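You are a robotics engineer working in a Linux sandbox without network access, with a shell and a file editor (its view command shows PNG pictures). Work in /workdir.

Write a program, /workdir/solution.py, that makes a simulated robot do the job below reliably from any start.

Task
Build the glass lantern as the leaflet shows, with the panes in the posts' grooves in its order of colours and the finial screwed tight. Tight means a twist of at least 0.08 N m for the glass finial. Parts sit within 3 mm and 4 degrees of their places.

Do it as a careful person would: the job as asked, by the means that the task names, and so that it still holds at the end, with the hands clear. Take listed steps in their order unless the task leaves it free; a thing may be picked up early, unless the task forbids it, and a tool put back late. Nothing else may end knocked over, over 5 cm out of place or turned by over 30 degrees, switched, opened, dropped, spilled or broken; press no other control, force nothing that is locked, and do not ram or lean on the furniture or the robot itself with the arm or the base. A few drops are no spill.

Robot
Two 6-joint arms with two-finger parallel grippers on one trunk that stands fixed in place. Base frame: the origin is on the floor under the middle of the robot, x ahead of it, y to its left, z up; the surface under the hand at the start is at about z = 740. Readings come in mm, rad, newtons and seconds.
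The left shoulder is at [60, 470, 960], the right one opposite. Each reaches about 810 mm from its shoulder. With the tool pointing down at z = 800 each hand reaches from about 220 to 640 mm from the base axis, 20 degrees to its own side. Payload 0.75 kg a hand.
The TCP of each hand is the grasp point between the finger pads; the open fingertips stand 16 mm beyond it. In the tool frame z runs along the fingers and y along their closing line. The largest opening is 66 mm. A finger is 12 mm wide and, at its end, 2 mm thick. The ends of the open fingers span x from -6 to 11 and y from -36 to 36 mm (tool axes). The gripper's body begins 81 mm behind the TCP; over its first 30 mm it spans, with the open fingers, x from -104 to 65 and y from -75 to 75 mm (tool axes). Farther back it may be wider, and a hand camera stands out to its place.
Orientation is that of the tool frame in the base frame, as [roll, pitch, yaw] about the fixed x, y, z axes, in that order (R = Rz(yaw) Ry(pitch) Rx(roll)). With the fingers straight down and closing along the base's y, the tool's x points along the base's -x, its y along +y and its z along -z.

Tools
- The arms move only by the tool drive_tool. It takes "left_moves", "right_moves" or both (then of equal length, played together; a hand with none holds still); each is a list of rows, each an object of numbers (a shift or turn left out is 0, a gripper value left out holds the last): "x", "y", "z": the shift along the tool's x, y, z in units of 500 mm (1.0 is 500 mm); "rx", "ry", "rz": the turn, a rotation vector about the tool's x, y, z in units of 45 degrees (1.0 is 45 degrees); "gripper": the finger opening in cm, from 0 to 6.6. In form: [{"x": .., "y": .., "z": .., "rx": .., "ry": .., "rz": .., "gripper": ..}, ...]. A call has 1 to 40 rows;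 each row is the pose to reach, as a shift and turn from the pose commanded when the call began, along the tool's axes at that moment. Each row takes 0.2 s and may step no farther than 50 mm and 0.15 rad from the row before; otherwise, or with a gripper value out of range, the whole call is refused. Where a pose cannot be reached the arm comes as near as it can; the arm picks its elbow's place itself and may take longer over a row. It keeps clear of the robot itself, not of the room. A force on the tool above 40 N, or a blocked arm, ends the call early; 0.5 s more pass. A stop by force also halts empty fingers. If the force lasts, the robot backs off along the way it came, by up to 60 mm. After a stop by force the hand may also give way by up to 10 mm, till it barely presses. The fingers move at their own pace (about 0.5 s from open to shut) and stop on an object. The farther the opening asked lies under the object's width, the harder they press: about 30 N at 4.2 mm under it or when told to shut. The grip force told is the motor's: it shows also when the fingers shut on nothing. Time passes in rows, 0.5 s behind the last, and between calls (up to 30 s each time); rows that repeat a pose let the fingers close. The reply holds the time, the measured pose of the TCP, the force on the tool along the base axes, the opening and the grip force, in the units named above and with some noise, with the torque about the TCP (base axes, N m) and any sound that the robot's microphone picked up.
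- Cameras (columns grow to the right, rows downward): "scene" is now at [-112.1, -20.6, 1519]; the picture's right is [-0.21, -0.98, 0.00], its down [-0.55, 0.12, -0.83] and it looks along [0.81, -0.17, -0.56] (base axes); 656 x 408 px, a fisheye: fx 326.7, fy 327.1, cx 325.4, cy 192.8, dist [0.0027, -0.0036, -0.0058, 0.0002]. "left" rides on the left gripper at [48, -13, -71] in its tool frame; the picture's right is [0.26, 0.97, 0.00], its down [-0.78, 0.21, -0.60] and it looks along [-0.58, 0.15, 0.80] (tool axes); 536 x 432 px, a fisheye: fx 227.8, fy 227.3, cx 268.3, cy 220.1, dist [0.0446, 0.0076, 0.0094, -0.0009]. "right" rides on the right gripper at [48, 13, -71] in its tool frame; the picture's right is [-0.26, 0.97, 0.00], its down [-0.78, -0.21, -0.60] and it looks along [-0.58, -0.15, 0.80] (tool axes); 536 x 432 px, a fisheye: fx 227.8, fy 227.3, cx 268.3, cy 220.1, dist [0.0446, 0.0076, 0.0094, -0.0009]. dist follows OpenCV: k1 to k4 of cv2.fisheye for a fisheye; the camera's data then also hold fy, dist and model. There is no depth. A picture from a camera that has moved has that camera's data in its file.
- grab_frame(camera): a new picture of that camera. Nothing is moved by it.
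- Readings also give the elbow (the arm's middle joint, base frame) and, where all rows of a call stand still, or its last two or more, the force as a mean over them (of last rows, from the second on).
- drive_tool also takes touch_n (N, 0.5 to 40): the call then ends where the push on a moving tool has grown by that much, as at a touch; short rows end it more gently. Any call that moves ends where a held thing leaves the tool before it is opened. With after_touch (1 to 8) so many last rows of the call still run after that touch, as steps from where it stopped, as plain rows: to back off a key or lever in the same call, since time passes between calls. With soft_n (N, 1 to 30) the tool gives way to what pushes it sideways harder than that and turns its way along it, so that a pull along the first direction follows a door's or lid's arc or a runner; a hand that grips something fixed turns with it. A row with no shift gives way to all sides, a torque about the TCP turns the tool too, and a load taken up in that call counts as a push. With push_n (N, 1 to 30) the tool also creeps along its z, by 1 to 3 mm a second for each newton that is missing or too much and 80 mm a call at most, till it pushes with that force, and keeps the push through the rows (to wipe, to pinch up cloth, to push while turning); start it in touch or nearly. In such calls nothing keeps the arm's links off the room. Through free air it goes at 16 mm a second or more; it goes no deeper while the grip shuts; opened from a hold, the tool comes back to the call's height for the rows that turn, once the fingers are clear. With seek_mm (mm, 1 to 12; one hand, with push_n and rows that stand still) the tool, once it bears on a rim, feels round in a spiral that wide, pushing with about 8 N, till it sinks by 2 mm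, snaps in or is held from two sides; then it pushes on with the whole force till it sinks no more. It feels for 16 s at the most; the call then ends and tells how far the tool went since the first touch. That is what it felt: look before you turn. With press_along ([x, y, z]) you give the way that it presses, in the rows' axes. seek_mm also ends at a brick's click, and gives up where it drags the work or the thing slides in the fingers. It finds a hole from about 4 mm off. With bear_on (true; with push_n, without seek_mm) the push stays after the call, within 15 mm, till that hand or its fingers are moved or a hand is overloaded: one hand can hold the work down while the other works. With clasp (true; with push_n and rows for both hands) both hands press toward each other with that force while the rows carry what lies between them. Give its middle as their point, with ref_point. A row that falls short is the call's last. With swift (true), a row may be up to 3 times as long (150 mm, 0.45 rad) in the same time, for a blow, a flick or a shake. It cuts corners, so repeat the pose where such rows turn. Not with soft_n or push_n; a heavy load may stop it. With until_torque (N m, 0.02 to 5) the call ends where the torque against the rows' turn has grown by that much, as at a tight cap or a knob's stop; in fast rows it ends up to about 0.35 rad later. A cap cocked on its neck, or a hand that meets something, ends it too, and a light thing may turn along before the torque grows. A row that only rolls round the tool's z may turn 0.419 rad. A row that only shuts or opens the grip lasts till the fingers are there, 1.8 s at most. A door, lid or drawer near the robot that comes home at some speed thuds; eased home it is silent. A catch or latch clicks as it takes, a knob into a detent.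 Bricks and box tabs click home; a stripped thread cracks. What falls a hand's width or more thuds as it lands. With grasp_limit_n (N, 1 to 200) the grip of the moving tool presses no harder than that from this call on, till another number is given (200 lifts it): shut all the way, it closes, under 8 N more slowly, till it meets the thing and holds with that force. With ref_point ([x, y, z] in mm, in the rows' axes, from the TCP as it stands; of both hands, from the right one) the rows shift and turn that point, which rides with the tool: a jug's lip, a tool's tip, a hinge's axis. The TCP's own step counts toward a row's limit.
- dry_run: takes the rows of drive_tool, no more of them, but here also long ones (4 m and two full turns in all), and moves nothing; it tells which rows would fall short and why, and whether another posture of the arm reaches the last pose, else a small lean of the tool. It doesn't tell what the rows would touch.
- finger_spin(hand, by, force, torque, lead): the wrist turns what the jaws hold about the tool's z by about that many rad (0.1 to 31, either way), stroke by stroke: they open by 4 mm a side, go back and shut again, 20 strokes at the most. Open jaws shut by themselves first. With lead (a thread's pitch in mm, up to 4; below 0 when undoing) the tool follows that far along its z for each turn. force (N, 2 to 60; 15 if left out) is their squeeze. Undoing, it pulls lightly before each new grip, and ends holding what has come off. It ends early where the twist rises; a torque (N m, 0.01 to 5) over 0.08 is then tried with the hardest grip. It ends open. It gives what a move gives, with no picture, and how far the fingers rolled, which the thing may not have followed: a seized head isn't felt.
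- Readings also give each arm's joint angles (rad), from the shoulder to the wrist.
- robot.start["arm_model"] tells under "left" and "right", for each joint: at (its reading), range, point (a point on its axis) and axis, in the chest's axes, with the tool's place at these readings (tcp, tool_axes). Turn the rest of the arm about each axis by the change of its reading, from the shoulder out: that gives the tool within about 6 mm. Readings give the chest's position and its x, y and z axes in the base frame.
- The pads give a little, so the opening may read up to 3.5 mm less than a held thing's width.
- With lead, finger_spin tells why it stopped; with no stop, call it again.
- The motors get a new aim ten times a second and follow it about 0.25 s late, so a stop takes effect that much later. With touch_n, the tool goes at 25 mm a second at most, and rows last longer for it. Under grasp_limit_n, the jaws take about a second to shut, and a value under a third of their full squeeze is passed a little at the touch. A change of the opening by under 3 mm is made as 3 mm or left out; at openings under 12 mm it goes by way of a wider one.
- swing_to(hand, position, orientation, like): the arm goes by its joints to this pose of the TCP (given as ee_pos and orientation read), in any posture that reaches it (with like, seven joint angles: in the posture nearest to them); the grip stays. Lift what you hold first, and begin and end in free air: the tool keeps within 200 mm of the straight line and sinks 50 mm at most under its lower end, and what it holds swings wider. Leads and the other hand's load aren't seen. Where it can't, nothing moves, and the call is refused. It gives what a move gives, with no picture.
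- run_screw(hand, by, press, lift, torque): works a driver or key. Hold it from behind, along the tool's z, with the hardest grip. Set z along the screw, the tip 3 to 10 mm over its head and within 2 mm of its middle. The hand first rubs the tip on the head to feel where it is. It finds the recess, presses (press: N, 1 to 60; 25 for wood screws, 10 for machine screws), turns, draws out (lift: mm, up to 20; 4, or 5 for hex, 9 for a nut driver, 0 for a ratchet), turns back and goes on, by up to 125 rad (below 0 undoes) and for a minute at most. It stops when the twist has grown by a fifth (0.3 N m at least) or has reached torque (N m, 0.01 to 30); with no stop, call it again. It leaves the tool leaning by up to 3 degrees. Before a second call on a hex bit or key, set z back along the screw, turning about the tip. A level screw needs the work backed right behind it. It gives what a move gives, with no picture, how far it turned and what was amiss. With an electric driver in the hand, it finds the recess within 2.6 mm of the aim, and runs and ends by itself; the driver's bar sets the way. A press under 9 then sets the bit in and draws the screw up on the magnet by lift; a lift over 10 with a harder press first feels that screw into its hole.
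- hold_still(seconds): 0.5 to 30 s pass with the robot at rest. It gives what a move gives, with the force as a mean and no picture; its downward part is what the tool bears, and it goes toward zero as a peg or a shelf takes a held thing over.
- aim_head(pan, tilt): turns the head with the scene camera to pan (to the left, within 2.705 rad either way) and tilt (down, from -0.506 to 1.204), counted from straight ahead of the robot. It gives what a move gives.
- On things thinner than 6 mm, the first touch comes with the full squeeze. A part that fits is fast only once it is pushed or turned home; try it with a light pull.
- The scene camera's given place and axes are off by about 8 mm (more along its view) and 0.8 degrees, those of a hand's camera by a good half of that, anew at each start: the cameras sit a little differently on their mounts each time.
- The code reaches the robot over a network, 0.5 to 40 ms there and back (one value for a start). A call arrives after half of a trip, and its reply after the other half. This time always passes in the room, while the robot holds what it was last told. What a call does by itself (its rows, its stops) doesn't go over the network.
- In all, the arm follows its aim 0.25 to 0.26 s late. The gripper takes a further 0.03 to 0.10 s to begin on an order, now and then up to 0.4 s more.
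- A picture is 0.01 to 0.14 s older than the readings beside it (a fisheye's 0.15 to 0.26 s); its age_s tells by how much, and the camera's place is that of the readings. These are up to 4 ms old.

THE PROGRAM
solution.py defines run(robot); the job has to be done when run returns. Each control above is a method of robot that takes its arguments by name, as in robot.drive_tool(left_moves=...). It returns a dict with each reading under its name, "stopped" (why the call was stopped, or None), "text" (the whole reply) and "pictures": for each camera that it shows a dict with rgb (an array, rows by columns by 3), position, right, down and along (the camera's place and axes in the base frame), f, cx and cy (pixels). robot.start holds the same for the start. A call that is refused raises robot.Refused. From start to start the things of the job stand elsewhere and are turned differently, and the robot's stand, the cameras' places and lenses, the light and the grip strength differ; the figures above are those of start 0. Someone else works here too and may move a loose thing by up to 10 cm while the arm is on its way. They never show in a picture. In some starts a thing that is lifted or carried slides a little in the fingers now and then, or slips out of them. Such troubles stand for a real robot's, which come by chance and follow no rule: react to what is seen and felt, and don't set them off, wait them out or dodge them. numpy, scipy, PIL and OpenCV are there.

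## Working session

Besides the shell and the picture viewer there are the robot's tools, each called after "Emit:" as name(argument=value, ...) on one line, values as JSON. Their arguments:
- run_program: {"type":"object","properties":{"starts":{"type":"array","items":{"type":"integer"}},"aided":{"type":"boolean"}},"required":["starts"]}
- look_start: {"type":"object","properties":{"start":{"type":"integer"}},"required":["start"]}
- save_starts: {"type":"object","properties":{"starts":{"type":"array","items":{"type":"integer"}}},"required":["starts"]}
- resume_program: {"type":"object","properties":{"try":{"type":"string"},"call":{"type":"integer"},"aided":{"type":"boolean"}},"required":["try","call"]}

Start 0 reads:
clock: 0.0
left_ee_pos: [331.7, 121.8, 1005.6]
left_orientation: [3.122, -0.016, 3.14]
left_ft_force: [0.4, -0.1, 0.4]
left_wrist_torque: [-0.01, -0.03, -0.02]
left_grip_width: 66.0
left_grip_force: 0.0
left_joint angles: [0.908, 0.307, 0.0, 1.34, 0.002, 1.518, 0.904]
left_elbow: [150.9, 354.1, 1227.9]
right_ee_pos: [328.3, -129.8, 990.4]
right_orientation: [-3.128, -0.012, -3.138]
right_ft_force: [1.3, -0.3, 0.1]
right_wrist_torque: [0.0, -0.02, -0.03]
right_grip_width: 66.0
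right_grip_force: 0.0
right_joint angles: [0.902, 0.281, 0.0, 1.429, 0.002, 1.45, 0.899]
right_elbow: [147.0, -360.1, 1232.1]
chest position: [0.1, -0.0, 960.0]
chest axes: [[1.0, 0.0, 0.0], [0.0, 1.0, 0.0], [0.0, 0.0, 1.0]]
head pan, tilt: [-0.213, 0.599]
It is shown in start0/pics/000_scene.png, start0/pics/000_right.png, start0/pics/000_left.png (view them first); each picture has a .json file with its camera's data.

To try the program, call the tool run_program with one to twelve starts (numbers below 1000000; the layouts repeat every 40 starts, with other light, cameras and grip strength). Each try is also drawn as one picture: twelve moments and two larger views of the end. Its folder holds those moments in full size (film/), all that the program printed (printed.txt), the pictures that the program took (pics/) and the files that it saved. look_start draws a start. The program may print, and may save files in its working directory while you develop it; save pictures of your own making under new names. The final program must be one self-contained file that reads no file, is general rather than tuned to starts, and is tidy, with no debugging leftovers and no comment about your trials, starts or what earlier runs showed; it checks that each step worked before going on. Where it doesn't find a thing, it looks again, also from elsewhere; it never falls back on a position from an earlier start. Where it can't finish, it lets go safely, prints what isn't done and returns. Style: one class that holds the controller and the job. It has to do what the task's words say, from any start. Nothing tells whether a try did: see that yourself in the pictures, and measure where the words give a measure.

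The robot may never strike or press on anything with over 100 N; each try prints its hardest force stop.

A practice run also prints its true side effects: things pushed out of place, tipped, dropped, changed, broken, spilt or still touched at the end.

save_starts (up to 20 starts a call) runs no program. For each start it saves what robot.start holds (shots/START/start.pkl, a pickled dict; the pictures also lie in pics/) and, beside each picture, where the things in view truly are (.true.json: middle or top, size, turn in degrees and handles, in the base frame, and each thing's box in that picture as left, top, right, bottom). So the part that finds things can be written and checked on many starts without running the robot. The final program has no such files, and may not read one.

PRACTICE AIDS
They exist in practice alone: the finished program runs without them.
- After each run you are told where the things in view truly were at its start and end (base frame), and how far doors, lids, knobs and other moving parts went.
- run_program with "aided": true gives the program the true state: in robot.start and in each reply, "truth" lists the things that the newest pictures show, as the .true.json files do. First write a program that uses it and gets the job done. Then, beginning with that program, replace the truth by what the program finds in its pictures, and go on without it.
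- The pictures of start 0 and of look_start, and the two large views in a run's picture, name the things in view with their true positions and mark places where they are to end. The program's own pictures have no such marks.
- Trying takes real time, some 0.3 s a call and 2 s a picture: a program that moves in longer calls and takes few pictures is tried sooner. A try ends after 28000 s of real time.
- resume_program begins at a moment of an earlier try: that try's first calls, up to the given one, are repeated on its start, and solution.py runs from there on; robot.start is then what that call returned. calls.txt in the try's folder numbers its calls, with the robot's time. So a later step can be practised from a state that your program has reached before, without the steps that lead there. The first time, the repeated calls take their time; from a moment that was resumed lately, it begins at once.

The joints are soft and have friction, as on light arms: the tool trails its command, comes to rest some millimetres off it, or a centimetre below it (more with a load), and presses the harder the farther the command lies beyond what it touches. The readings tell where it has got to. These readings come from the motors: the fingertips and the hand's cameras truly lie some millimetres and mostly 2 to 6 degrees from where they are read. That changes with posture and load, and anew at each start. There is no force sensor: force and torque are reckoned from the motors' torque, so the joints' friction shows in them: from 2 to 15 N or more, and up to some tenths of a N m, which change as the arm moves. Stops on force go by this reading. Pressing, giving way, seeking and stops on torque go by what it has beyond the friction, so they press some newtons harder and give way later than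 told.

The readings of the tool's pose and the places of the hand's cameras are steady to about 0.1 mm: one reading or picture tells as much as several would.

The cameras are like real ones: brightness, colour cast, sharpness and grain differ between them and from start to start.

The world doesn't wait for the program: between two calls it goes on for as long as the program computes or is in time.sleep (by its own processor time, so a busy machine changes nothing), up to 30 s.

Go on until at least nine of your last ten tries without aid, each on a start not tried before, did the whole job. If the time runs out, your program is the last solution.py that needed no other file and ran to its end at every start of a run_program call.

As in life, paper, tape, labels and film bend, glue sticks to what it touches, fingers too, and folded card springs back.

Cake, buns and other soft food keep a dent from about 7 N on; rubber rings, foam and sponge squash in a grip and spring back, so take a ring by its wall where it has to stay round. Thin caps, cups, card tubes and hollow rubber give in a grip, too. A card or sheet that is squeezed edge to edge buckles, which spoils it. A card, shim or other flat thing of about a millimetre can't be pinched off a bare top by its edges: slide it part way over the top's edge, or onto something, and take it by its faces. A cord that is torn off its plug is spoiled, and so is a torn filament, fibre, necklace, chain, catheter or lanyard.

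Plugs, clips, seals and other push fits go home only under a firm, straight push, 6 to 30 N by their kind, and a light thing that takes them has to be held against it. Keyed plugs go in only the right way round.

```bash
cd /workdir; ls -laR . | head -50; cat start0/pics/*.json; nproc; free -g; python3 -c "import numpy, scipy, cv2, PIL; print(numpy.__version__, scipy.__version__, cv2.__version__, PIL.__version__)"; python3 --version
```

```text
.:
total 16
drwxr-xr-x  4 agent agent 4096 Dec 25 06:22 .
drwxr-xr-x 22 root  root  4096 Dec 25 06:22 ..
drwxr-xr-x  2 agent agent 4096 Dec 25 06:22 pics
drwxr-xr-x  3 agent agent 4096 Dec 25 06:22 start0

./pics:
total 8
drwxr-xr-x 2 agent agent 4096 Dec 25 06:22 .
drwxr-xr-x 4 agent agent 4096 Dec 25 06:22 ..

./start0:
total 12
drwxr-xr-x 3 agent agent 4096 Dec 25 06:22 .
drwxr-xr-x 4 agent agent 4096 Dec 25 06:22 ..
drwxr-xr-x 2 agent agent 4096 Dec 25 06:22 pics

./start0/pics:
total 1008
drwxr-xr-x 2 agent agent   4096 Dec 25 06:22 .
drwxr-xr-x 3 agent agent   4096 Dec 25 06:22 ..
-rw-r--r-- 1 agent agent    271 Jan  1  1970 000_left.json
-rw-r--r-- 1 agent agent 267119 Jan  1  1970 000_left.png
-rw-r--r-- 1 agent agent    274 Jan  1  1970 000_right.json
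-rw-r--r-- 1 agent agent 327468 Jan  1  1970 000_right.png
-rw-r--r-- 1 agent agent    273 Jan  1  1970 000_scene.json
-rw-r--r-- 1 agent agent 411520 Jan  1  1970 000_scene.png
{"position": [284.6, 108.8, 1076.9], "right": [-0.2544, 0.9669, 0.0203], "down": [0.7846, 0.194, 0.5889], "along": [0.5654, 0.1658, -0.8079], "f": 227.8, "cx": 268.3, "cy": 220.1, "fy": 227.3, "dist": [0.0446, 0.0076, 0.0094, -0.0009], "model": "fisheye", "age_s": 0.225}{"position": [280.8, -115.2, 1060.8], "right": [0.2531, 0.9672, -0.0178], "down": [0.7831, -0.1941, 0.5908], "along": [0.5681, -0.1635, -0.8065], "f": 227.8, "cx": 268.3, "cy": 220.1, "fy": 227.3, "dist": [0.0446, 0.0076, 0.0094, -0.0009], "model": "fisheye", "age_s": 0.21}{"position": [-112.1, -20.6, 1519.0], "right": [-0.2117, -0.9773, 0.0], "down": [-0.5509, 0.1193, -0.826], "along": [0.8073, -0.1748, -0.5637], "f": 326.7, "cx": 325.4, "cy": 192.8, "fy": 327.1, "dist": [0.0027, -0.0036, -0.0058, 0.0002], "model": "fisheye", "age_s": 0.23}2
               total        used        free      shared  buff/cache   available
Mem:               3           0           3           0           0           3
Swap:              0           0           0
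2.3.5 1.16.1 4.12.0 12.3.0
Python 3.13.15
```

View /workdir/start0/pics/000_scene.png

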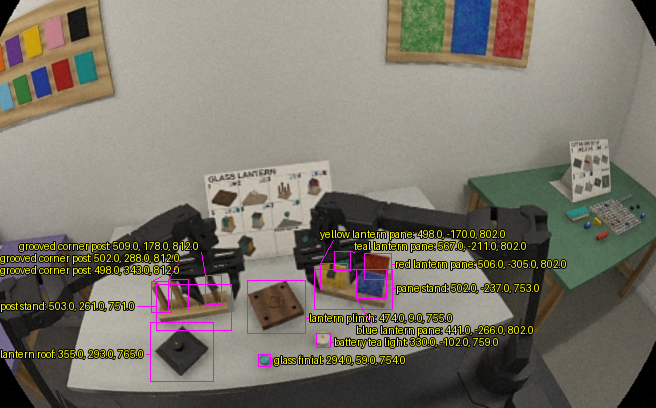

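View /workdir/start0/pics/000_right.png

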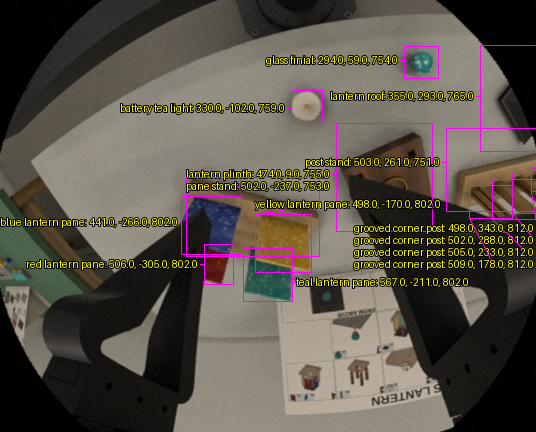

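View /workdir/start0/pics/000_left.png

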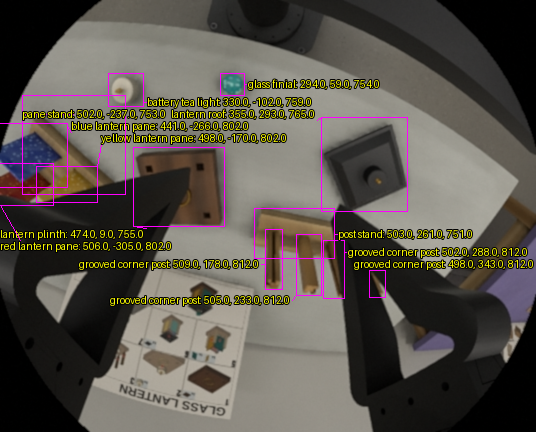

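Emit:
save_starts(starts=[0,1,2,3,4,5,6,7,8,9,10,11,12,13,14,15,16,17,18,19])

```text
shots/0: start.pkl, pics/000_scene.true.json, pics/000_right.true.json, pics/000_left.true.json
shots/1: start.pkl, pics/000_scene.true.json, pics/000_right.true.json, pics/000_left.true.json
shots/2: start.pkl, pics/000_scene.true.json, pics/000_right.true.json, pics/000_left.true.json
shots/3: start.pkl, pics/000_scene.true.json, pics/000_right.true.json, pics/000_left.true.json
shots/4: start.pkl, pics/000_scene.true.json, pics/000_right.true.json, pics/000_left.true.json
shots/5: start.pkl, pics/000_scene.true.json, pics/000_right.true.json, pics/000_left.true.json
shots/6: start.pkl, pics/000_scene.true.json, pics/000_right.true.json, pics/000_left.true.json
shots/7: start.pkl, pics/000_scene.true.json, pics/000_right.true.json, pics/000_left.true.json
shots/8: start.pkl, pics/000_scene.true.json, pics/000_right.true.json, pics/000_left.true.json
shots/9: start.pkl, pics/000_scene.true.json, pics/000_right.true.json, pics/000_left.true.json
shots/10: start.pkl, pics/000_scene.true.json, pics/000_right.true.json, pics/000_left.true.json
shots/11: start.pkl, pics/000_scene.true.json, pics/000_right.true.json, pics/000_left.true.json
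shots/12: start.pkl, pics/000_scene.true.json, pics/000_right.true.json, pics/000_left.true.json
shots/13: start.pkl, pics/000_scene.true.json, pics/000_right.true.json, pics/000_left.true.json
shots/14: start.pkl, pics/000_scene.true.json, pics/000_right.true.json, pics/000_left.true.json
shots/15: start.pkl, pics/000_scene.true.json, pics/000_right.true.json, pics/000_left.true.json
shots/16: start.pkl, pics/000_scene.true.json, pics/000_right.true.json, pics/000_left.true.json
shots/17: start.pkl, pics/000_scene.true.json, pics/000_right.true.json, pics/000_left.true.json
shots/18: start.pkl, pics/000_scene.true.json, pics/000_right.true.json, pics/000_left.true.json
shots/19: start.pkl, pics/000_scene.true.json, pics/000_right.true.json, pics/000_left.true.json
```

```bash
cd /workdir; ls shots/0 shots/0/pics; cat shots/0/pics/000_scene.true.json; echo; python3 -c "
import pickle
s=pickle.load(open('shots/0/start.pkl','rb'))
for k,v in s.items():
    if k=='pictures':
        for c,p in v.items(): print(c,{a:(b if a!='rgb' else b.shape) for a,b in p.items()})
    else: print(k,':',v)
"
```

```text
shots/0:
pics
start.pkl

shots/0/pics:
000_left.json
000_left.png
000_left.true.json
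000_right.json
000_right.png
000_right.true.json
000_scene.json
000_scene.png
000_scene.true.json
{"time_s": 0.0, "things": [{"name": "lantern plinth", "centre": [474.0, 9.0, 755.0], "size": [128.0, 128.0, 30.0], "yaw": 16.0, "tilt": 0, "foot_top_z": [740.0, 770.0], "box": [247, 280, 305, 333]}, {"name": "grooved corner post", "centre": [498.0, 343.0, 812.0], "size": [18.0, 18.0, 129.0], "yaw": -86.0, "tilt": 0, "foot_top_z": [748.0, 877.0], "box": [151, 281, 171, 312]}, {"name": "grooved corner post", "centre": [502.0, 288.0, 812.0], "size": [18.0, 18.0, 129.0], "yaw": -86.0, "tilt": 0, "foot_top_z": [748.0, 877.0], "box": [168, 279, 188, 309]}, {"name": "grooved corner post", "centre": [505.0, 233.0, 812.0], "size": [18.0, 18.0, 129.0], "yaw": 4.0, "tilt": 0, "foot_top_z": [748.0, 877.0]}, {"name": "grooved corner post", "centre": [509.0, 178.0, 812.0], "size": [18.0, 18.0, 129.0], "yaw": -176.0, "tilt": 0, "foot_top_z": [748.0, 877.0], "box": [205, 275, 221, 304]}, {"name": "teal lantern pane", "centre": [567.0, -211.0, 802.0], "size": [77.0, 4.0, 113.0], "yaw": -121.0, "tilt": 2, "foot_top_z": [746.0, 859.0], "box": [334, 251, 350, 270]}, {"name": "yellow lantern pane", "centre": [498.0, -170.0, 802.0], "size": [77.0, 4.0, 113.0], "yaw": -121.0, "tilt": 2, "foot_top_z": [746.0, 859.0], "box": [320, 263, 347, 289]}, {"name": "red lantern pane", "centre": [506.0, -305.0, 802.0], "size": [77.0, 4.0, 113.0], "yaw": -121.0, "tilt": 2, "foot_top_z": [746.0, 859.0], "box": [364, 253, 391, 279]}, {"name": "blue lantern pane", "centre": [441.0, -266.0, 802.0], "size": [77.0, 4.0, 113.0], "yaw": -121.0, "tilt": 2, "foot_top_z": [746.0, 859.0], "box": [356, 269, 386, 298]}, {"name": "battery tea light", "centre": [330.0, -102.0, 759.0], "size": [38.0, 38.0, 38.0], "yaw": 74.0,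 "tilt": 0, "foot_top_z": [740.0, 778.0], "box": [316, 333, 330, 347]}, {"name": "lantern roof", "centre": [355.0, 293.0, 765.0], "size": [116.0, 116.0, 51.0], "yaw": 135.0, "tilt": 0, "foot_top_z": [740.0, 791.0], "box": [150, 322, 213, 381]}, {"name": "glass finial", "centre": [294.0, 59.0, 754.0], "size": [28.0, 28.0, 28.0], "yaw": -148.0, "tilt": 0, "foot_top_z": [740.0, 768.0], "box": [258, 354, 270, 366]}, {"name": "pane stand", "centre": [502.0, -237.0, 753.0], "size": [216.0, 120.0, 26.0], "yaw": -121.0, "tilt": 0, "foot_top_z": [740.0, 766.0], "box": [314, 269, 392, 309]}, {"name": "post stand", "centre": [503.0, 261.0, 751.0], "size": [220.0, 70.0, 22.0], "yaw": -86.0, "tilt": 0, "foot_top_z": [740.0, 762.0], "box": [156, 284, 231, 330]}]}
stopped : None
text : clock: 0.0
left_ee_pos: [331.7, 121.8, 1005.6]
left_orientation: [3.122, -0.016, 3.14]
left_ft_force: [0.4, -0.1, 0.4]
left_wrist_torque: [-0.01, -0.03, -0.02]
left_grip_width: 66.0
left_grip_force: 0.0
left_joint angles: [0.908, 0.307, 0.0, 1.34, 0.002, 1.518, 0.904]
left_elbow: [150.9, 354.1, 1227.9]
right_ee_pos: [328.3, -129.8, 990.4]
right_orientation: [-3.128, -0.012, -3.138]
right_ft_force: [1.3, -0.3, 0.1]
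right_wrist_torque: [0.0, -0.02, -0.03]
right_grip_width: 66.0
right_grip_force: 0.0
right_joint angles: [0.902, 0.281, 0.0, 1.429, 0.002, 1.45, 0.899]
right_elbow: [147.0, -360.1, 1232.1]
chest position: [0.1, -0.0, 960.0]
chest axes: [[1.0, 0.0, 0.0], [0.0, 1.0, 0.0], [0.0, 0.0, 1.0]]
head pan, tilt: [-0.213, 0.599]
clock : 0.0
left_ee_pos : [331.7, 121.8, 1005.6]
left_orientation : [3.122, -0.016, 3.14]
left_ft_force : [0.4, -0.1, 0.4]
left_wrist_torque : [-0.01, -0.03, -0.02]
left_grip_width : 66.0
left_grip_force : 0.0
left_joint angles : [0.908, 0.307, 0.0, 1.34, 0.002, 1.518, 0.904]
left_elbow : [150.9, 354.1, 1227.9]
right_ee_pos : [328.3, -129.8, 990.4]
right_orientation : [-3.128, -0.012, -3.138]
right_ft_force : [1.3, -0.3, 0.1]
right_wrist_torque : [0.0, -0.02, -0.03]
right_grip_width : 66.0
right_grip_force : 0.0
right_joint angles : [0.902, 0.281, 0.0, 1.429, 0.002, 1.45, 0.899]
right_elbow : [147.0, -360.1, 1232.1]
chest position : [0.1, -0.0, 960.0]
chest axes : [[1.0, 0.0, 0.0], [0.0, 1.0, 0.0], [0.0, 0.0, 1.0]]
head pan, tilt : [-0.213, 0.599]
scene {'position': array([-112.1,  -20.6, 1519. ]), 'right': array([-0.2117, -0.9773,  0.    ]), 'down': array([-0.5509,  0.1193, -0.826 ]), 'along': array([ 0.8073, -0.1748, -0.5637]), 'f': 326.7, 'cx': 325.4, 'cy': 192.8, 'fy': 327.1, 'dist': array([ 0.0027, -0.0036, -0.0058,  0.0002]), 'model': 'fisheye', 'age_s': 0.23, 'rgb': (408, 656, 3)}
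right {'position': array([ 280.8, -115.2, 1060.8]), 'right': array([ 0.2531,  0.9672, -0.0178]), 'down': array([ 0.7831, -0.1941,  0.5908]), 'along': array([ 0.5681, -0.1635, -0.8065]), 'f': 227.8, 'cx': 268.3, 'cy': 220.1, 'fy': 227.3, 'dist': array([ 0.0446,  0.0076,  0.0094, -0.0009]), 'model': 'fisheye', 'age_s': 0.21, 'rgb': (432, 536, 3)}
left {'position': array([ 284.6,  108.8, 1076.9]), 'right': array([-0.2544,  0.9669,  0.0203]), 'down': array([0.7846, 0.194 , 0.5889]), 'along': array([ 0.5654,  0.1658, -0.8079]), 'f': 227.8, 'cx': 268.3, 'cy': 220.1, 'fy': 227.3, 'dist': array([ 0.0446,  0.0076,  0.0094, -0.0009]), 'model': 'fisheye', 'age_s': 0.225, 'rgb': (432, 536, 3)}
arm_model : {'left': {'at': [0.90775, 0.30665, 0.0, 1.33989, 0.00122, 1.51931, 0.90495], 'range': [[-3.05433, 3.05433], [-1.81514, 1.22173], [0.0, 0.0], [0.03491, 3.10669], [-3.05433, 3.05433], [-1.8326, 2.19911], [-3.05433, 3.05433]], 'point': [[60.0, 470.0, -48.1], [60.0, 470.0, 0.0], [60.0, 470.0, 0.0], [150.7, 353.9, 268.0], [273.5, 196.7, 252.9], [334.8, 118.2, 245.3], [333.2, 120.1, 140.6]], 'axis': [[0.0, 0.0, -1.0], [0.7881, 0.6156, 0.0], [0.0, 0.0, 0.0], [0.7881, 0.6156, 0.0], [-0.6138, 0.7858, 0.0757], [0.788, 0.6157, -0.0012], [0.0159, -0.0184, 0.9997]], 'slides': [False, False, False, False, False, False, False], 'tcp': [331.7, 121.8, 45.6], 'tool_axes': [[-0.9999, 0.0018, 0.0151], [0.0021, 0.9998, 0.0184], [-0.0151, 0.0184, -0.9997]]}, 'right': {'at': [0.90268, 0.28065, 0.0, 1.4296, 0.0014, 1.45019, 0.89867], 'range': [[-3.05433, 3.05433], [-1.81514, 1.22173], [0.0, 0.0], [0.03491, 3.10669], [-3.05433, 3.05433], [-1.8326, 2.19911], [-3.05433, 3.05433]], 'point': [[60.0, -470.0, -48.0], [60.0, -470.0, 0.0], [60.0, -470.0, 0.0], [146.9, -359.9, 271.8], [269.6, -204.4, 244.0], [331.0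, -126.7, 230.1], [329.6, -128.1, 125.3]], 'axis': [[0.0, 0.0, 1.0], [-0.785, 0.6195, 0.0], [0.0, 0.0, 0.0], [-0.785, 0.6195, 0.0], [0.6135, 0.7774, -0.139], [-0.7849, 0.6197, 0.0013], [-0.0128, -0.0141, -0.9998]], 'slides': [False, False, False, False, False, False, False], 'tcp': [328.5, -129.5, 30.3], 'tool_axes': [[-0.9999, -0.0029, 0.0121], [-0.0031, 0.9999, -0.014], [-0.012, -0.0141, -0.9998]]}}
```

View /workdir/shots/0/pics/000_scene.png

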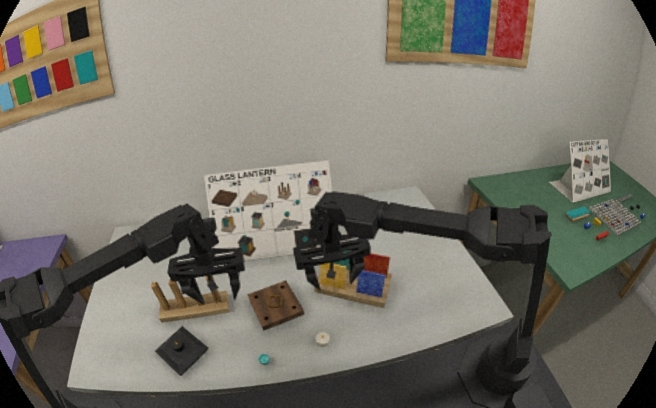

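Emit:
save_starts(starts=[20,21,22,23,24,25,26,27,28,29,30,31,32,33,34,35,36,37,38,39])

```text
shots/20: start.pkl, pics/000_scene.true.json, pics/000_right.true.json, pics/000_left.true.json
shots/21: start.pkl, pics/000_scene.true.json, pics/000_right.true.json, pics/000_left.true.json
shots/22: start.pkl, pics/000_scene.true.json, pics/000_right.true.json, pics/000_left.true.json
shots/23: start.pkl, pics/000_scene.true.json, pics/000_right.true.json, pics/000_left.true.json
shots/24: start.pkl, pics/000_scene.true.json, pics/000_right.true.json, pics/000_left.true.json
shots/25: start.pkl, pics/000_scene.true.json, pics/000_right.true.json, pics/000_left.true.json
shots/26: start.pkl, pics/000_scene.true.json, pics/000_right.true.json, pics/000_left.true.json
shots/27: start.pkl, pics/000_scene.true.json, pics/000_right.true.json, pics/000_left.true.json
shots/28: start.pkl, pics/000_scene.true.json, pics/000_right.true.json, pics/000_left.true.json
shots/29: start.pkl, pics/000_scene.true.json, pics/000_right.true.json, pics/000_left.true.json
shots/30: start.pkl, pics/000_scene.true.json, pics/000_right.true.json, pics/000_left.true.json
shots/31: start.pkl, pics/000_scene.true.json, pics/000_right.true.json, pics/000_left.true.json
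shots/32: start.pkl, pics/000_scene.true.json, pics/000_right.true.json, pics/000_left.true.json
shots/33: start.pkl, pics/000_scene.true.json, pics/000_right.true.json, pics/000_left.true.json
shots/34: start.pkl, pics/000_scene.true.json, pics/000_right.true.json, pics/000_left.true.json
shots/35: start.pkl, pics/000_scene.true.json, pics/000_right.true.json, pics/000_left.true.json
shots/36: start.pkl, pics/000_scene.true.json, pics/000_right.true.json, pics/000_left.true.json
shots/37: start.pkl, pics/000_scene.true.json, pics/000_right.true.json, pics/000_left.true.json
shots/38: start.pkl, pics/000_scene.true.json, pics/000_right.true.json, pics/000_left.true.json
shots/39: start.pkl, pics/000_scene.true.json, pics/000_right.true.json, pics/000_left.true.json
```

```bash
cd /workdir; mkdir -p dev tmp; cat > dev/montage.py <<'E'
import sys, cv2, numpy as np
def montage(ims, cols, out, scale=1.0):
    h=max(i.shape[0] for i in ims); w=max(i.shape[1] for i in ims)
    rows=(len(ims)+cols-1)//cols
    M=np.zeros((rows*h,cols*w,3),np.uint8)
    for k,i in enumerate(ims):
        M[k//cols*h:k//cols*h+i.shape[0],k%cols*w:k%cols*w+i.shape[1]]=i
    if scale!=1: M=cv2.resize(M,None,fx=scale,fy=scale,interpolation=cv2.INTER_CUBIC if scale>1 else cv2.INTER_AREA)
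    cv2.imwrite(out,M)
if __name__=='__main__':
    out=sys.argv[1]; cols=int(sys.argv[2]); sc=float(sys.argv[3])
    montage([cv2.imread(f) for f in sys.argv[4:]],cols,out,sc)
E
python3 dev/montage.py tmp/m.png 3 1 $(for i in 1 2 3 4 5 6 7 8 9; do echo shots/$i/pics/000_scene.png; done)
```

```text
(no output)
```

View /workdir/tmp/m.png

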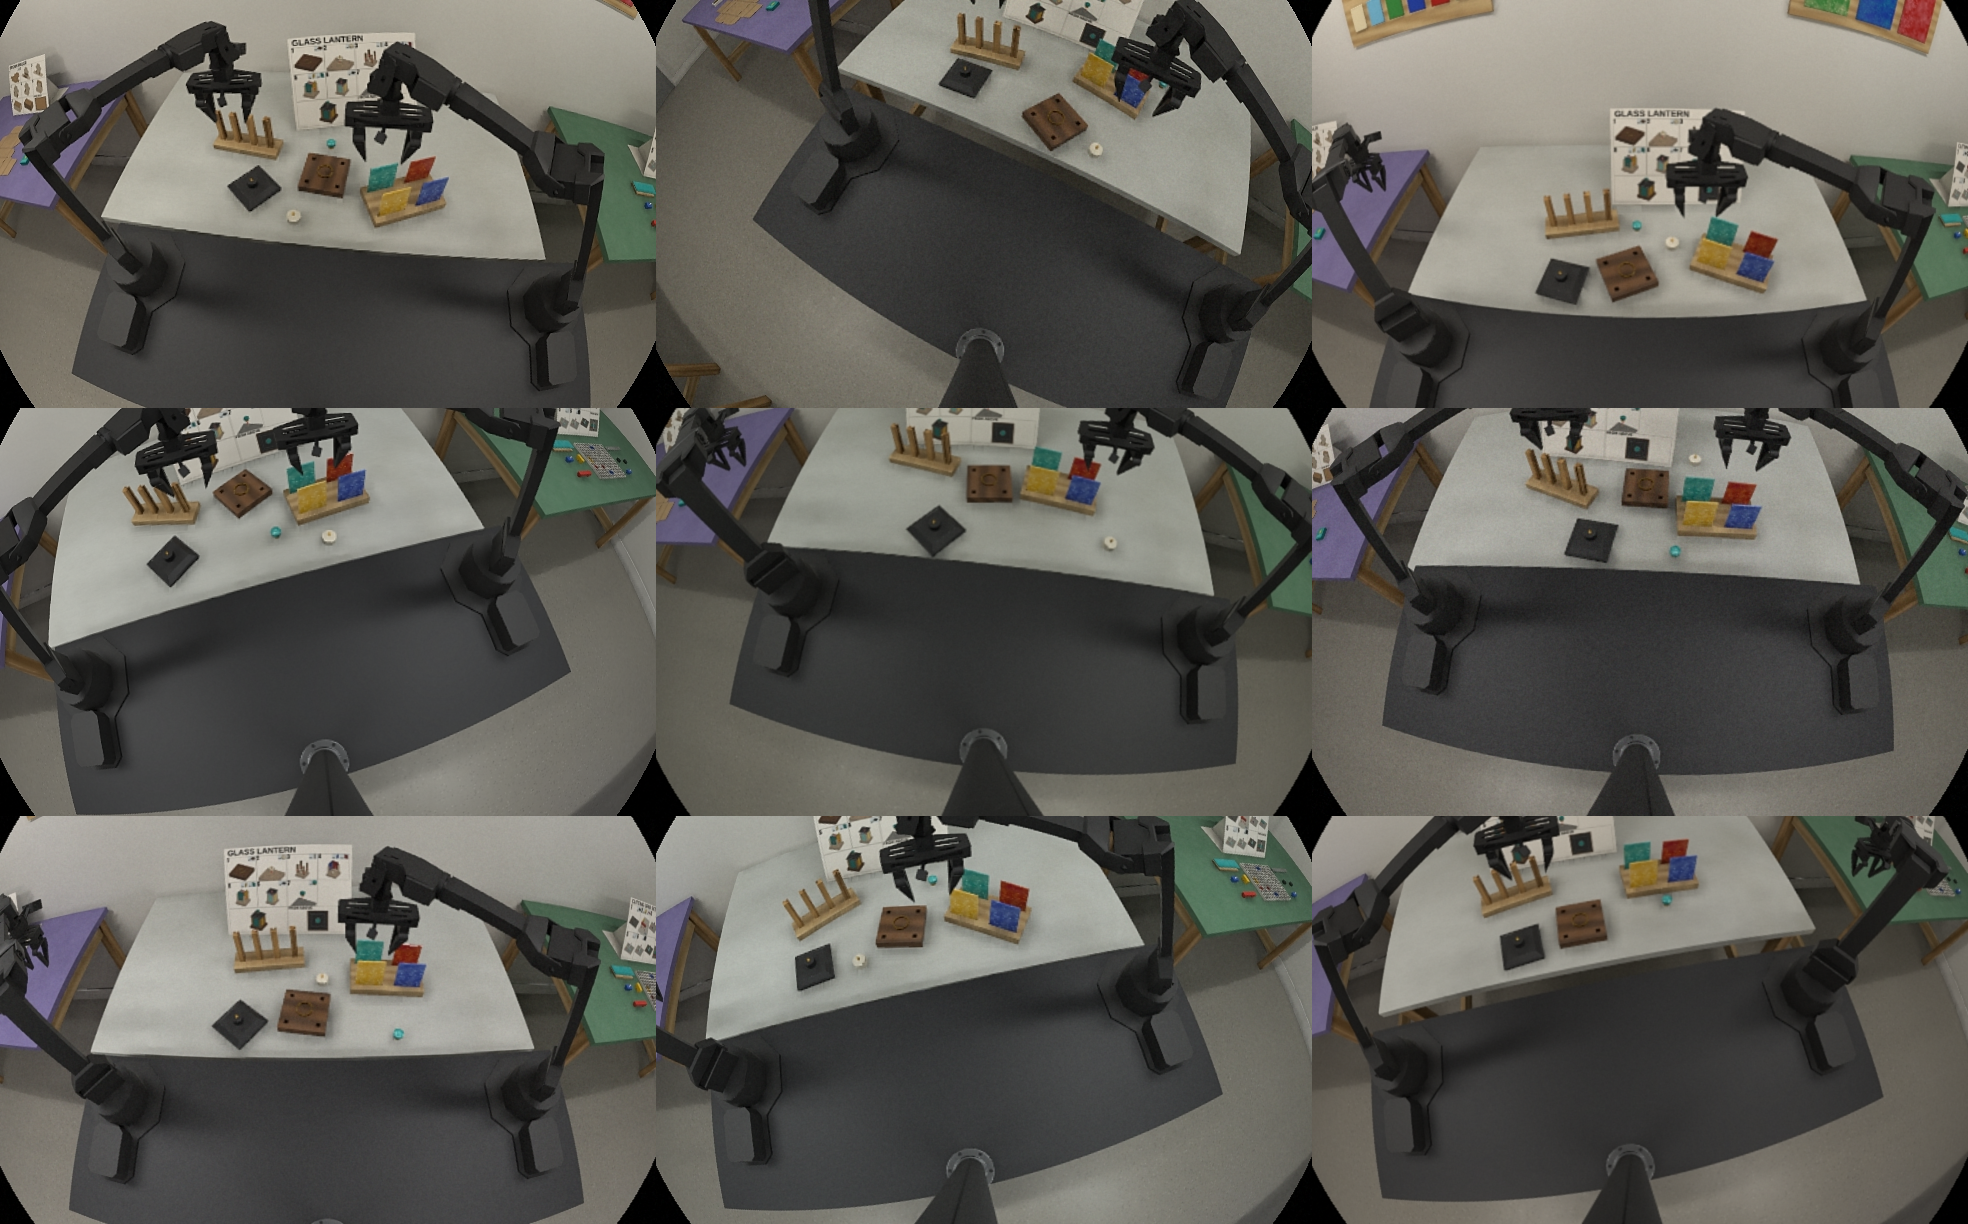

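```bash
cd /workdir; cat > dev/tab.py <<'E'
import json,glob,pickle,numpy as np
def truth(s):
    T={}
    for c in ('scene','left','right'):
        for t in json.load(open(f'shots/{s}/pics/000_{c}.true.json'))['things']:
            T[(t['name'],tuple(t['centre']))]=t
    return list(T.values())
if __name__=='__main__':
  for s in range(40):
    T=truth(s)
    st=pickle.load(open(f'shots/{s}/start.pkl','rb'))
    o=f'{s:2d} '
    for n in ('lantern plinth','post stand','pane stand','lantern roof','battery tea light','glass finial'):
        t=[x for x in T if x['name']==n]
        o+= (f"{n.split()[-1][:4]} {t[0]['centre'][0]:4.0f},{t[0]['centre'][1]:4.0f},{t[0]['centre'][2]:3.0f},{t[0]['yaw']:4.0f} | " if t else ' none                   | ')
    print(o)
  names=set()
  for s in range(40):
    for t in truth(s): names.add((t['name'],tuple(t['size'])))
  print(names)
  for s in range(40):
    st=pickle.load(open(f'shots/{s}/start.pkl','rb'))
    print(s,st['left_ee_pos'],st['left_orientation'],st['right_ee_pos'],st['right_orientation'],st['head pan, tilt'],st['chest position'], st['pictures']['scene']['position'], st['pictures']['left']['f'],st['pictures']['scene']['f'],st['pictures']['left']['rgb'].shape)
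E
python3 dev/tab.py
```

```text
 0 plin  474,   9,755,  16 | stan  503, 261,751, -86 | stan  502,-237,753,-121 | roof  355, 293,765, 135 | ligh  330,-102,759,  74 | fini  294,  59,754,-148 | 
 1 plin  452,  86,755,  -6 | stan  551, 345,751, -98 | stan  394,-139,753, -67 | roof  388, 283,765,  48 | ligh  303, 153,759,-163 | fini  573,  79,754, -50 | 
 2 plin  377,  79,755,-120 | stan  526, 355,751, -83 | stan  590, -32,753, -99 | roof  402, 363,765, -89 | ligh  346, -50,759,  67 | fini  706,-188,754,-139 | 
 3 plin  343,  26,755, -67 | stan  510, 167,751, -80 | stan  374,-265,753,-113 | roof  314, 195,765,-102 | ligh  443, -98,759,-115 | fini  503,   2,754,-179 | 
 4 plin  535,  28,755,  29 | stan  548, 275,751,-111 | stan  443,-201,753, -84 | roof  371, 258,765,  36 | ligh  304,-167,759,  22 | fini  358, -37,754,  97 | 
 5 plin  487,  67,755,-172 |  none                   | stan  495,-139,753, -97 | roof  311, 189,765,  49 | ligh  331,-280,759,-107 |  none                   | 
 6 plin  487,   9,755, 178 | stan  485, 258,751,-114 | stan  395,-186,753, -89 | roof  306, 144,765,-100 | ligh  616,-139,759,   0 | fini  274, -72,754, 113 | 
 7 plin  363,  52,755,  82 |  none                   | stan  485,-188,753, -93 | roof  329, 233,765,-129 | ligh  478,   3,759,-165 | fini  286,-197,754,  38 | 
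 8 plin  431,  47,755,-104 |  none                   | stan  412,-195,753,-125 | roof  372, 314,765,   6 | ligh  347, 174,759,-171 | fini  582, -65,754, 150 | 
 9 plin  406,  11,755, -91 | stan  562, 195,751, -83 |  none                   | roof  373, 181,765, -84 |  none                   | fini  432,-236,754,  -3 | 
10 plin  514, -34,755, 125 | stan  529, 199,751, -72 | stan  501,-267,753, -94 | roof  345,  83,765, -95 | ligh  313, -59,759, 116 | fini  334,-171,754,  60 | 
11 plin  462,  49,755, 178 | stan  567, 250,751,-104 |  none                   | roof  613,  59,765,-179 | ligh  342, -29,759, 127 | fini  365,-162,754,-143 | 
12 plin  481,  36,755,   8 |  none                   | stan  439,-180,753, -65 | roof  315, 173,765, 172 | ligh  301,-118,759,  82 | fini  583, -96,754,-133 | 
13 plin  372,  15,755,  58 | stan  555, 192,751, -70 | stan  536,-216,753, -95 | roof  379, 294,765,  44 | ligh  401,-248,759,-136 | fini  326,-267,754,  73 | 
14 plin  386,  88,755,  81 | stan  558, 256,751, -83 | stan  514,-146,753,-101 | roof  392, 324,765, -44 | ligh  647,-190,759,  44 | fini  395, -78,754,  -9 | 
15 plin  368, 171,755, -48 | stan  545, 268,751,-107 | stan  482,-157,753, -86 | roof  348, 348,765,  95 | ligh  507,  99,759, 131 | fini  484,  11,754,  88 | 
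16 plin  365, -19,755,  89 |  none                   | stan  542,-181,753, -85 | roof  385, 251,765,-108 | ligh  667,-189,759, 117 | fini  637,  24,754, -80 | 
17 plin  375, 114,755,-115 | stan  547, 288,751, -81 | stan  529,-157,753,-111 | roof  397, 339,765,-161 | ligh  596, 112,759,  -1 | fini  396, -54,754,  35 | 
18 plin  484,  50,755, -92 | stan  502, 256,751,-109 |  none                   | roof  638,  48,765,  82 | ligh  434,-290,759,  55 | fini  379, -29,754,-109 | 
19 plin  402,   6,755,-178 | stan  609, 103,751,-105 | stan  479,-261,753, -88 | roof  369, 156,765,-171 | ligh  488, 181,759,  75 | fini  389,-110,754, -89 | 
20 plin  339,-254,755, 174 | stan  519, 213,751,-117 | stan  498,-117,753, -95 | roof  354, 156,765,-174 | ligh  291, -48,759, 105 | fini  620,-112,754,  46 | 
21 plin  464,  67,755,  -3 | stan  588, 262,751, -91 | stan  538,-188,753,-106 | roof  395, 287,765,  -1 | ligh  285, -48,759, 108 | fini  367,-202,754,-168 | 
22 plin  451,  57,755, -43 | stan  514, 281,751, -98 | stan  412,-208,753, -97 | roof  364, 301,765,  87 | ligh  298,-291,759,  85 | fini  561,-143,754, -62 | 
23 plin  372, -79,755,   8 |  none                   | stan  566,-286,753,-107 | roof  403, 131,765, 177 | ligh  624, -86,759, -40 | fini  433,-276,754, 120 | 
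24 plin  498,  49,755,-177 | stan  493, 290,751,-107 | stan  449,-191,753,-115 | roof  336, 143,765, 174 | ligh  300, -61,759,  36 | fini  394, -25,754,  -1 | 
25 plin  449,  -4,755, -87 |  none                   | stan  444,-256,753, -65 | roof  363, 164,765, -84 | ligh  337, -10,759,-171 | fini  584,  34,754,  58 | 
26 plin  379, -94,755, -69 |  none                   | stan  562,-235,753, -89 | roof  413, 130,765,  53 | ligh  439,-259,759,-156 | fini  618, -58,754, -95 | 
27 plin  369, 158,755, 144 | stan  513, 392,751,-115 | stan  483, -81,753,-117 | roof  319, 364,765, 160 | ligh  496, 117,759,  87 | fini  345, -33,754,  79 | 
28 plin  602, 101,755, -58 |  none                   |  none                   | roof  430, 295,765, 105 | ligh  395,-144,759, 105 | fini  438, 173,754,  59 | 
29 plin  383,  64,755,-108 | stan  602, 293,751, -81 | stan  552, -89,753, -91 | roof  395, 338,765,  55 | ligh  437,-173,759,  58 | fini  547,  58,754, 126 | 
30 plin  400,  74,755,   3 | stan  601, 292,751, -85 | stan  482,-180,753, -62 | roof  453, 265,765, -57 | ligh  557,  74,759, -12 | fini  333,-200,754,  55 | 
31 plin  338, 235,755, 168 | stan  493, 401,751, -99 | stan  401,-108,753, -98 | roof  316, 447,765,  92 | ligh  526, 150,759,  59 | fini  545,-163,754,-150 | 
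32 plin  400,  51,755, -94 |  none                   | stan  510,-233,753,-117 | roof  430, 243,765, -86 | ligh  362,-231,759, -13 | fini  397, -72,754,-135 | 
33 plin  407,  50,755,-168 |  none                   | stan  540,-170,753, -90 | roof  441, 277,765,  33 | ligh  390,-188,759, 150 | fini  517, -12,754, -91 | 
34 plin  407,  33,755,  23 |  none                   | stan  433,-187,753, -78 | roof  378, 323,765, -20 | ligh  552,  30,759, -65 | fini  277,-144,754,-180 | 
35 plin  373, 154,755,   4 |  none                   | stan  545, -98,753, -89 | roof  339, 336,765,-123 | ligh  300,-168,759,-155 | fini  436, -53,754, -50 | 
36 plin  322,  35,755, -87 |  none                   | stan  419,-198,753, -50 | roof  348, 218,765,   6 | ligh  447,  30,759, 127 | fini  269, -79,754, -98 | 
37 plin  573, -19,755, 179 | stan  492, 238,751, -88 | stan  361,-215,753, -69 | roof  318, 222,765,-155 | ligh  401,  15,759, -80 | fini  556,-171,754,-109 | 
38 plin  377, 156,755, 105 | stan  558, 309,751, -90 |  none                   | roof  395, 351,765, -76 | ligh  637,-218,759,  99 | fini  499, 154,754, -49 | 
39 plin  376, -60,755, -95 | stan  588, 119,751, -68 | stan  540,-220,753, -90 | roof  424, 236,765,  13 | ligh  402,-190,759,  64 | fini  671, -79,754,-158 | 
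{('teal lantern pane', (77.0, 4.0, 113.0)), ('red lantern pane', (77.0, 4.0, 113.0)), ('battery tea light', (38.0, 38.0, 38.0)), ('lantern roof', (116.0, 116.0, 51.0)), ('glass finial', (28.0, 28.0, 28.0)), ('grooved corner post', (18.0, 18.0, 129.0)), ('pane stand', (216.0, 120.0, 26.0)), ('post stand', (220.0, 70.0, 22.0)), ('lantern leaflet', (420.0, 193.0, 265.0)), ('lantern plinth', (128.0, 128.0, 30.0)), ('blue lantern pane', (77.0, 4.0, 113.0)), ('yellow lantern pane', (77.0, 4.0, 113.0))}
0 [331.7, 121.8, 1005.6] [3.122, -0.016, 3.14] [328.3, -129.8, 990.4] [-3.128, -0.012, -3.138] [-0.213, 0.599] [0.1, -0.0, 960.0] [-112.1  -20.6 1519. ] 227.8 326.7 (432, 536, 3)
1 [364.7, 280.9, 1037.2] [3.131, -0.017, 3.14] [286.4, -29.6, 1033.4] [-3.123, -0.009, -3.136] [0.108, 0.967] [-0.1, 0.1, 960.0] [-129.8    8.4 1486.6] 227.8 326.7 (432, 536, 3)
2 [466.5, 332.1, 992.8] [3.135, -0.019, -3.142] [282.5, -57.4, 1046.1] [-3.122, -0.01, -3.136] [0.475, 1.201] [-0.0, -0.1, 960.0] [-153.8   27.2 1470.4] 227.8 326.7 (432, 536, 3)
3 [414.8, 767.5, 986.3] [-3.129, -0.02, -3.136] [328.4, -129.1, 1017.5] [-3.126, -0.012, -3.137] [0.023, 0.782] [-0.1, -0.1, 960.0] [-118.1    2.  1501.9] 227.8 326.7 (432, 536, 3)
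4 [334.2, 113.9, 1022.7] [3.124, -0.014, 3.138] [321.9, -145.4, 1003.1] [-3.126, -0.012, -3.136] [-0.297, 1.173] [0.1, 0.1, 959.9] [-147.7  -18.1 1472. ] 227.8 326.7 (432, 536, 3)
5 [322.6, 719.2, 1016.2] [-3.124, -0.021, -3.14] [366.9, -198.0, 995.9] [-3.129, -0.016, -3.136] [0.115, 1.201] [-0.1, -0.2, 960.1] [-147.7    6.8 1470.4] 227.8 326.7 (432, 536, 3)
6 [367.5, 198.8, 1028.0] [3.128, -0.017, 3.138] [368.1, -196.9, 993.6] [-3.128, -0.016, -3.138] [0.054, 1.201] [-0.1, 0.0, 959.9] [-147.3    3.3 1470.4] 227.8 326.7 (432, 536, 3)
7 [312.7, 731.0, 1069.5] [-3.122, -0.021, -3.138] [336.6, -105.7, 1030.3] [-3.126, -0.012, -3.136] [-0.012, 0.969] [0.2, 0.0, 960.0] [-1.2960e+02 -1.1000e+00  1.4863e+03] 227.8 326.7 (432, 536, 3)
8 [276.8, 758.1, 967.0] [-3.119, -0.017, -3.138] [285.4, -41.4, 1022.7] [-3.122, -0.01, -3.135] [-0.244, 1.162] [-0.2, -0.0, 960.0] [-146.   -15.2 1472.7] 227.8 326.7 (432, 536, 3)
9 [342.8, 85.2, 1041.2] [3.124, -0.014, 3.137] [304.3, -736.2, 977.5] [3.121, -0.019, 3.138] [-0.202, 1.201] [0.0, 0.0, 959.9] [-148.5  -12.  1470.4] 227.8 326.7 (432, 536, 3)
10 [333.3, 117.0, 992.7] [3.126, -0.014, 3.136] [302.9, -183.8, 1078.7] [-3.126, -0.011, -3.138] [-0.398, 0.817] [0.0, -0.0, 959.9] [-126.8  -33.7 1498.9] 227.8 326.7 (432, 536, 3)
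11 [307.7, 176.1, 1077.4] [3.126, -0.012, 3.142] [340.6, -700.0, 1026.9] [3.124, -0.021, 3.14] [0.281, 0.824] [0.0, 0.1, 960.1] [-123.8   24.  1498.2] 227.8 326.7 (432, 536, 3)
12 [324.2, 719.0, 1056.3] [-3.122, -0.021, 3.141] [334.9, -110.8, 1043.5] [-3.125, -0.014, -3.138] [-0.281, 0.588] [-0.1, -0.1, 959.8] [-113.3  -27.1 1520.1] 227.8 326.7 (432, 536, 3)
13 [343.7, 80.1, 1026.5] [3.122, -0.016, 3.136] [355.2, -219.4, 1014.3] [-3.128, -0.016, -3.138] [0.41, 0.796] [0.1, -0.1, 960.0] [-126.1   35.2 1500.7] 227.8 326.7 (432, 536, 3)
14 [330.0, 127.7, 1037.6] [3.124, -0.014, 3.138] [414.5, -768.1, 978.6] [3.128, -0.019, 3.138] [-0.248, 0.705] [0.1, 0.0, 960.1] [-117.1  -22.8 1508.9] 227.8 326.7 (432, 536, 3)
15 [350.9, 227.2, 1081.1] [3.128, -0.017, 3.14] [286.8, -27.1, 1049.3] [-3.122, -0.011, -3.133] [-0.054, 0.663] [-0.0, -0.0, 960.0] [-112.6   -5.1 1512.8] 227.8 326.7 (432, 536, 3)
16 [340.7, 700.4, 1062.9] [-3.126, -0.023, -3.138] [356.1, -218.3, 1069.1] [-3.127, -0.016, -3.138] [-0.171, 1.004] [0.1, -0.1, 960.0] [-132.9  -12.8 1483.8] 227.8 326.7 (432, 536, 3)
17 [368.5, 245.7, 1076.4] [3.13, -0.017, 3.138] [284.0, -48.8, 1005.2] [-3.121, -0.01, -3.138] [0.361, 1.171] [0.1, -0.1, 959.8] [-148.9   22.  1472.1] 227.8 326.7 (432, 536, 3)
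18 [274.6, 92.0, 1074.7] [3.122, -0.011, 3.138] [311.5, -730.4, 1017.6] [3.123, -0.019, 3.138] [0.07, 1.201] [0.1, 0.2, 960.0] [-147.4    4.2 1470.4] 227.8 326.7 (432, 536, 3)
19 [326.8, 135.0, 991.0] [3.124, -0.012, 3.138] [327.5, -131.1, 1021.0] [-3.124, -0.016, -3.136] [-0.23, 0.806] [-0.0, 0.0, 960.0] [-121.7  -20.  1499.8] 227.8 326.7 (432, 536, 3)
20 [287.3, 26.4, 1050.3] [3.121, -0.012, 3.136] [353.6, -222.8, 1053.5] [-3.128, -0.016, -3.14] [0.093, 0.881] [0.1, 0.1, 959.9] [-124.2    7.6 1493.3] 227.8 326.7 (432, 536, 3)
21 [355.4, 220.8, 1023.7] [3.131, -0.015, -3.142] [335.4, -108.9, 1030.0] [-3.124, -0.011, -3.136] [-0.024, 0.665] [-0.0, -0.0, 960.3] [-112.5   -2.4 1512.7] 227.8 326.7 (432, 536, 3)
22 [326.2, 136.0, 1037.6] [3.126, -0.014, 3.138] [368.7, -194.2, 981.2] [-3.128, -0.016, -3.136] [-0.283, 0.653] [-0.2, -0.0, 960.2] [-115.8  -26.6 1513.9] 227.8 326.7 (432, 536, 3)
23 [356.4, 678.1, 1003.8] [-3.128, -0.023, -3.14] [391.2, -291.7, 980.4] [-3.133, -0.017, -3.14] [-0.449, 0.922] [-0.1, -0.0, 960.2] [-134.3  -35.  1490.2] 227.8 326.7 (432, 536, 3)
24 [460.6, 299.7, 983.4] [3.131, -0.021, 3.138] [329.4, -126.2, 1025.5] [-3.128, -0.012, -3.136] [-0.26, 0.909] [-0.2, -0.1, 960.2] [-128.3  -20.9 1491.1] 227.8 326.7 (432, 536, 3)
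25 [327.5, 711.2, 945.3] [-3.124, -0.022, -3.138] [330.6, -123.2, 985.4] [-3.126, -0.012, -3.136] [-0.202, 1.201] [-0.0, -0.0, 960.0] [-148.5  -12.1 1470.4] 227.8 326.7 (432, 536, 3)
26 [363.5, 667.3, 1008.4] [-3.128, -0.023, -3.14] [367.3, -199.6, 1036.3] [-3.129, -0.014, -3.136] [-0.187, 0.609] [-0.0, -0.0, 960.0] [-112.  -18. 1518.] 227.8 326.7 (432, 536, 3)
27 [392.6, 435.3, 1003.9] [3.14, -0.017, 3.14] [349.8, -24.1, 953.3] [-3.122, -0.014, -3.133] [0.199, 0.787] [-0.1, 0.0, 960.0] [-120.1   17.4 1501.4] 227.8 326.7 (432, 536, 3)
28 [296.5, 742.8, 978.1] [-3.122, -0.019, -3.14] [351.4, -686.0, 1023.7] [3.125, -0.021, 3.14] [0.0, 1.148] [-0.1, 0.1, 960.1] [-1.4310e+02 -1.0000e-01  1.4736e+03] 227.8 326.7 (432, 536, 3)
29 [321.1, 150.2, 1056.9] [3.124, -0.01, 3.14] [334.5, -112.6, 1035.5] [-3.124, -0.014, -3.138] [0.218, 0.642] [0.3, 0.1, 960.0] [-113.9   20.7 1514.8] 227.8 326.7 (432, 536, 3)
30 [368.7, 272.3, 1029.0] [3.131, -0.019, 3.14] [345.6, -66.8, 1010.5] [-3.122, -0.014, -3.133] [-0.003, 0.834] [0.1, 0.1, 960.0] [-1.2100e+02 -2.0000e-01  1.4973e+03] 227.8 326.7 (432, 536, 3)
31 [307.7, 339.1, 1065.3] [3.133, -0.016, -3.142] [350.6, -10.9, 952.3] [-3.121, -0.014, -3.132] [0.241, 0.627] [-0.0, -0.0, 959.9] [-113.7   22.9 1516.3] 227.8 326.7 (432, 536, 3)
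32 [343.1, 697.9, 1049.7] [-3.126, -0.019, -3.136] [309.2, -172.0, 1060.7] [-3.128, -0.014, -3.138] [-0.445, 1.162] [0.1, -0.1, 960.0] [-150.2  -27.1 1472.7] 227.8 326.7 (432, 536, 3)
33 [328.8, 714.8, 1064.9] [-3.124, -0.021, -3.14] [273.6, -93.1, 1071.1] [-3.124, -0.01, -3.137] [0.339, 0.862] [-0.0, 0.1, 960.1] [-127.4   28.  1494.9] 227.8 326.7 (432, 536, 3)
34 [305.9, 735.4, 1009.8] [-3.122, -0.019, -3.138] [277.5, -78.6, 955.6] [-3.126, -0.01, -3.136] [0.075, 0.611] [-0.0, 0.1, 960.2] [-110.7    7.2 1517.8] 227.8 326.7 (432, 536, 3)
35 [288.1, 752.7, 1061.4] [-3.121, -0.018, -3.14] [390.1, -144.1, 954.7] [-3.126, -0.016, -3.137] [0.002, 1.201] [-0.0, 0.1, 960.1] [-147.3   -0.  1470.4] 227.8 326.7 (432, 536, 3)
36 [266.5, 115.0, 1064.0] [3.124, -0.01, 3.14] [329.8, -126.1, 1044.3] [-3.126, -0.014, -3.136] [-0.222, 1.0] [-0.1, 0.0, 959.9] [-133.5  -16.7 1484. ] 227.8 326.7 (432, 536, 3)
37 [324.0, 141.0, 1011.6] [3.124, -0.014, 3.138] [316.6, -156.8, 1019.1] [-3.126, -0.012, -3.136] [-0.087, 0.782] [-0.0, 0.0, 960.0] [-118.4   -7.8 1502. ] 227.8 326.7 (432, 536, 3)
38 [349.1, 231.1, 1065.8] [3.128, -0.015, 3.14] [356.6, -677.0, 995.4] [3.128, -0.021, 3.14] [0.461, 0.997] [-0.1, -0.1, 960.1] [-139.4   33.6 1484.2] 227.8 326.7 (432, 536, 3)
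39 [335.9, 110.1, 1028.6] [3.124, -0.014, 3.138] [362.8, -281.3, 1035.1] [-3.131, -0.017, -3.138] [-0.138, 0.511] [0.0, -0.0, 959.9] [-108.1  -13.8 1527.7] 227.8 326.7 (432, 536, 3)
```

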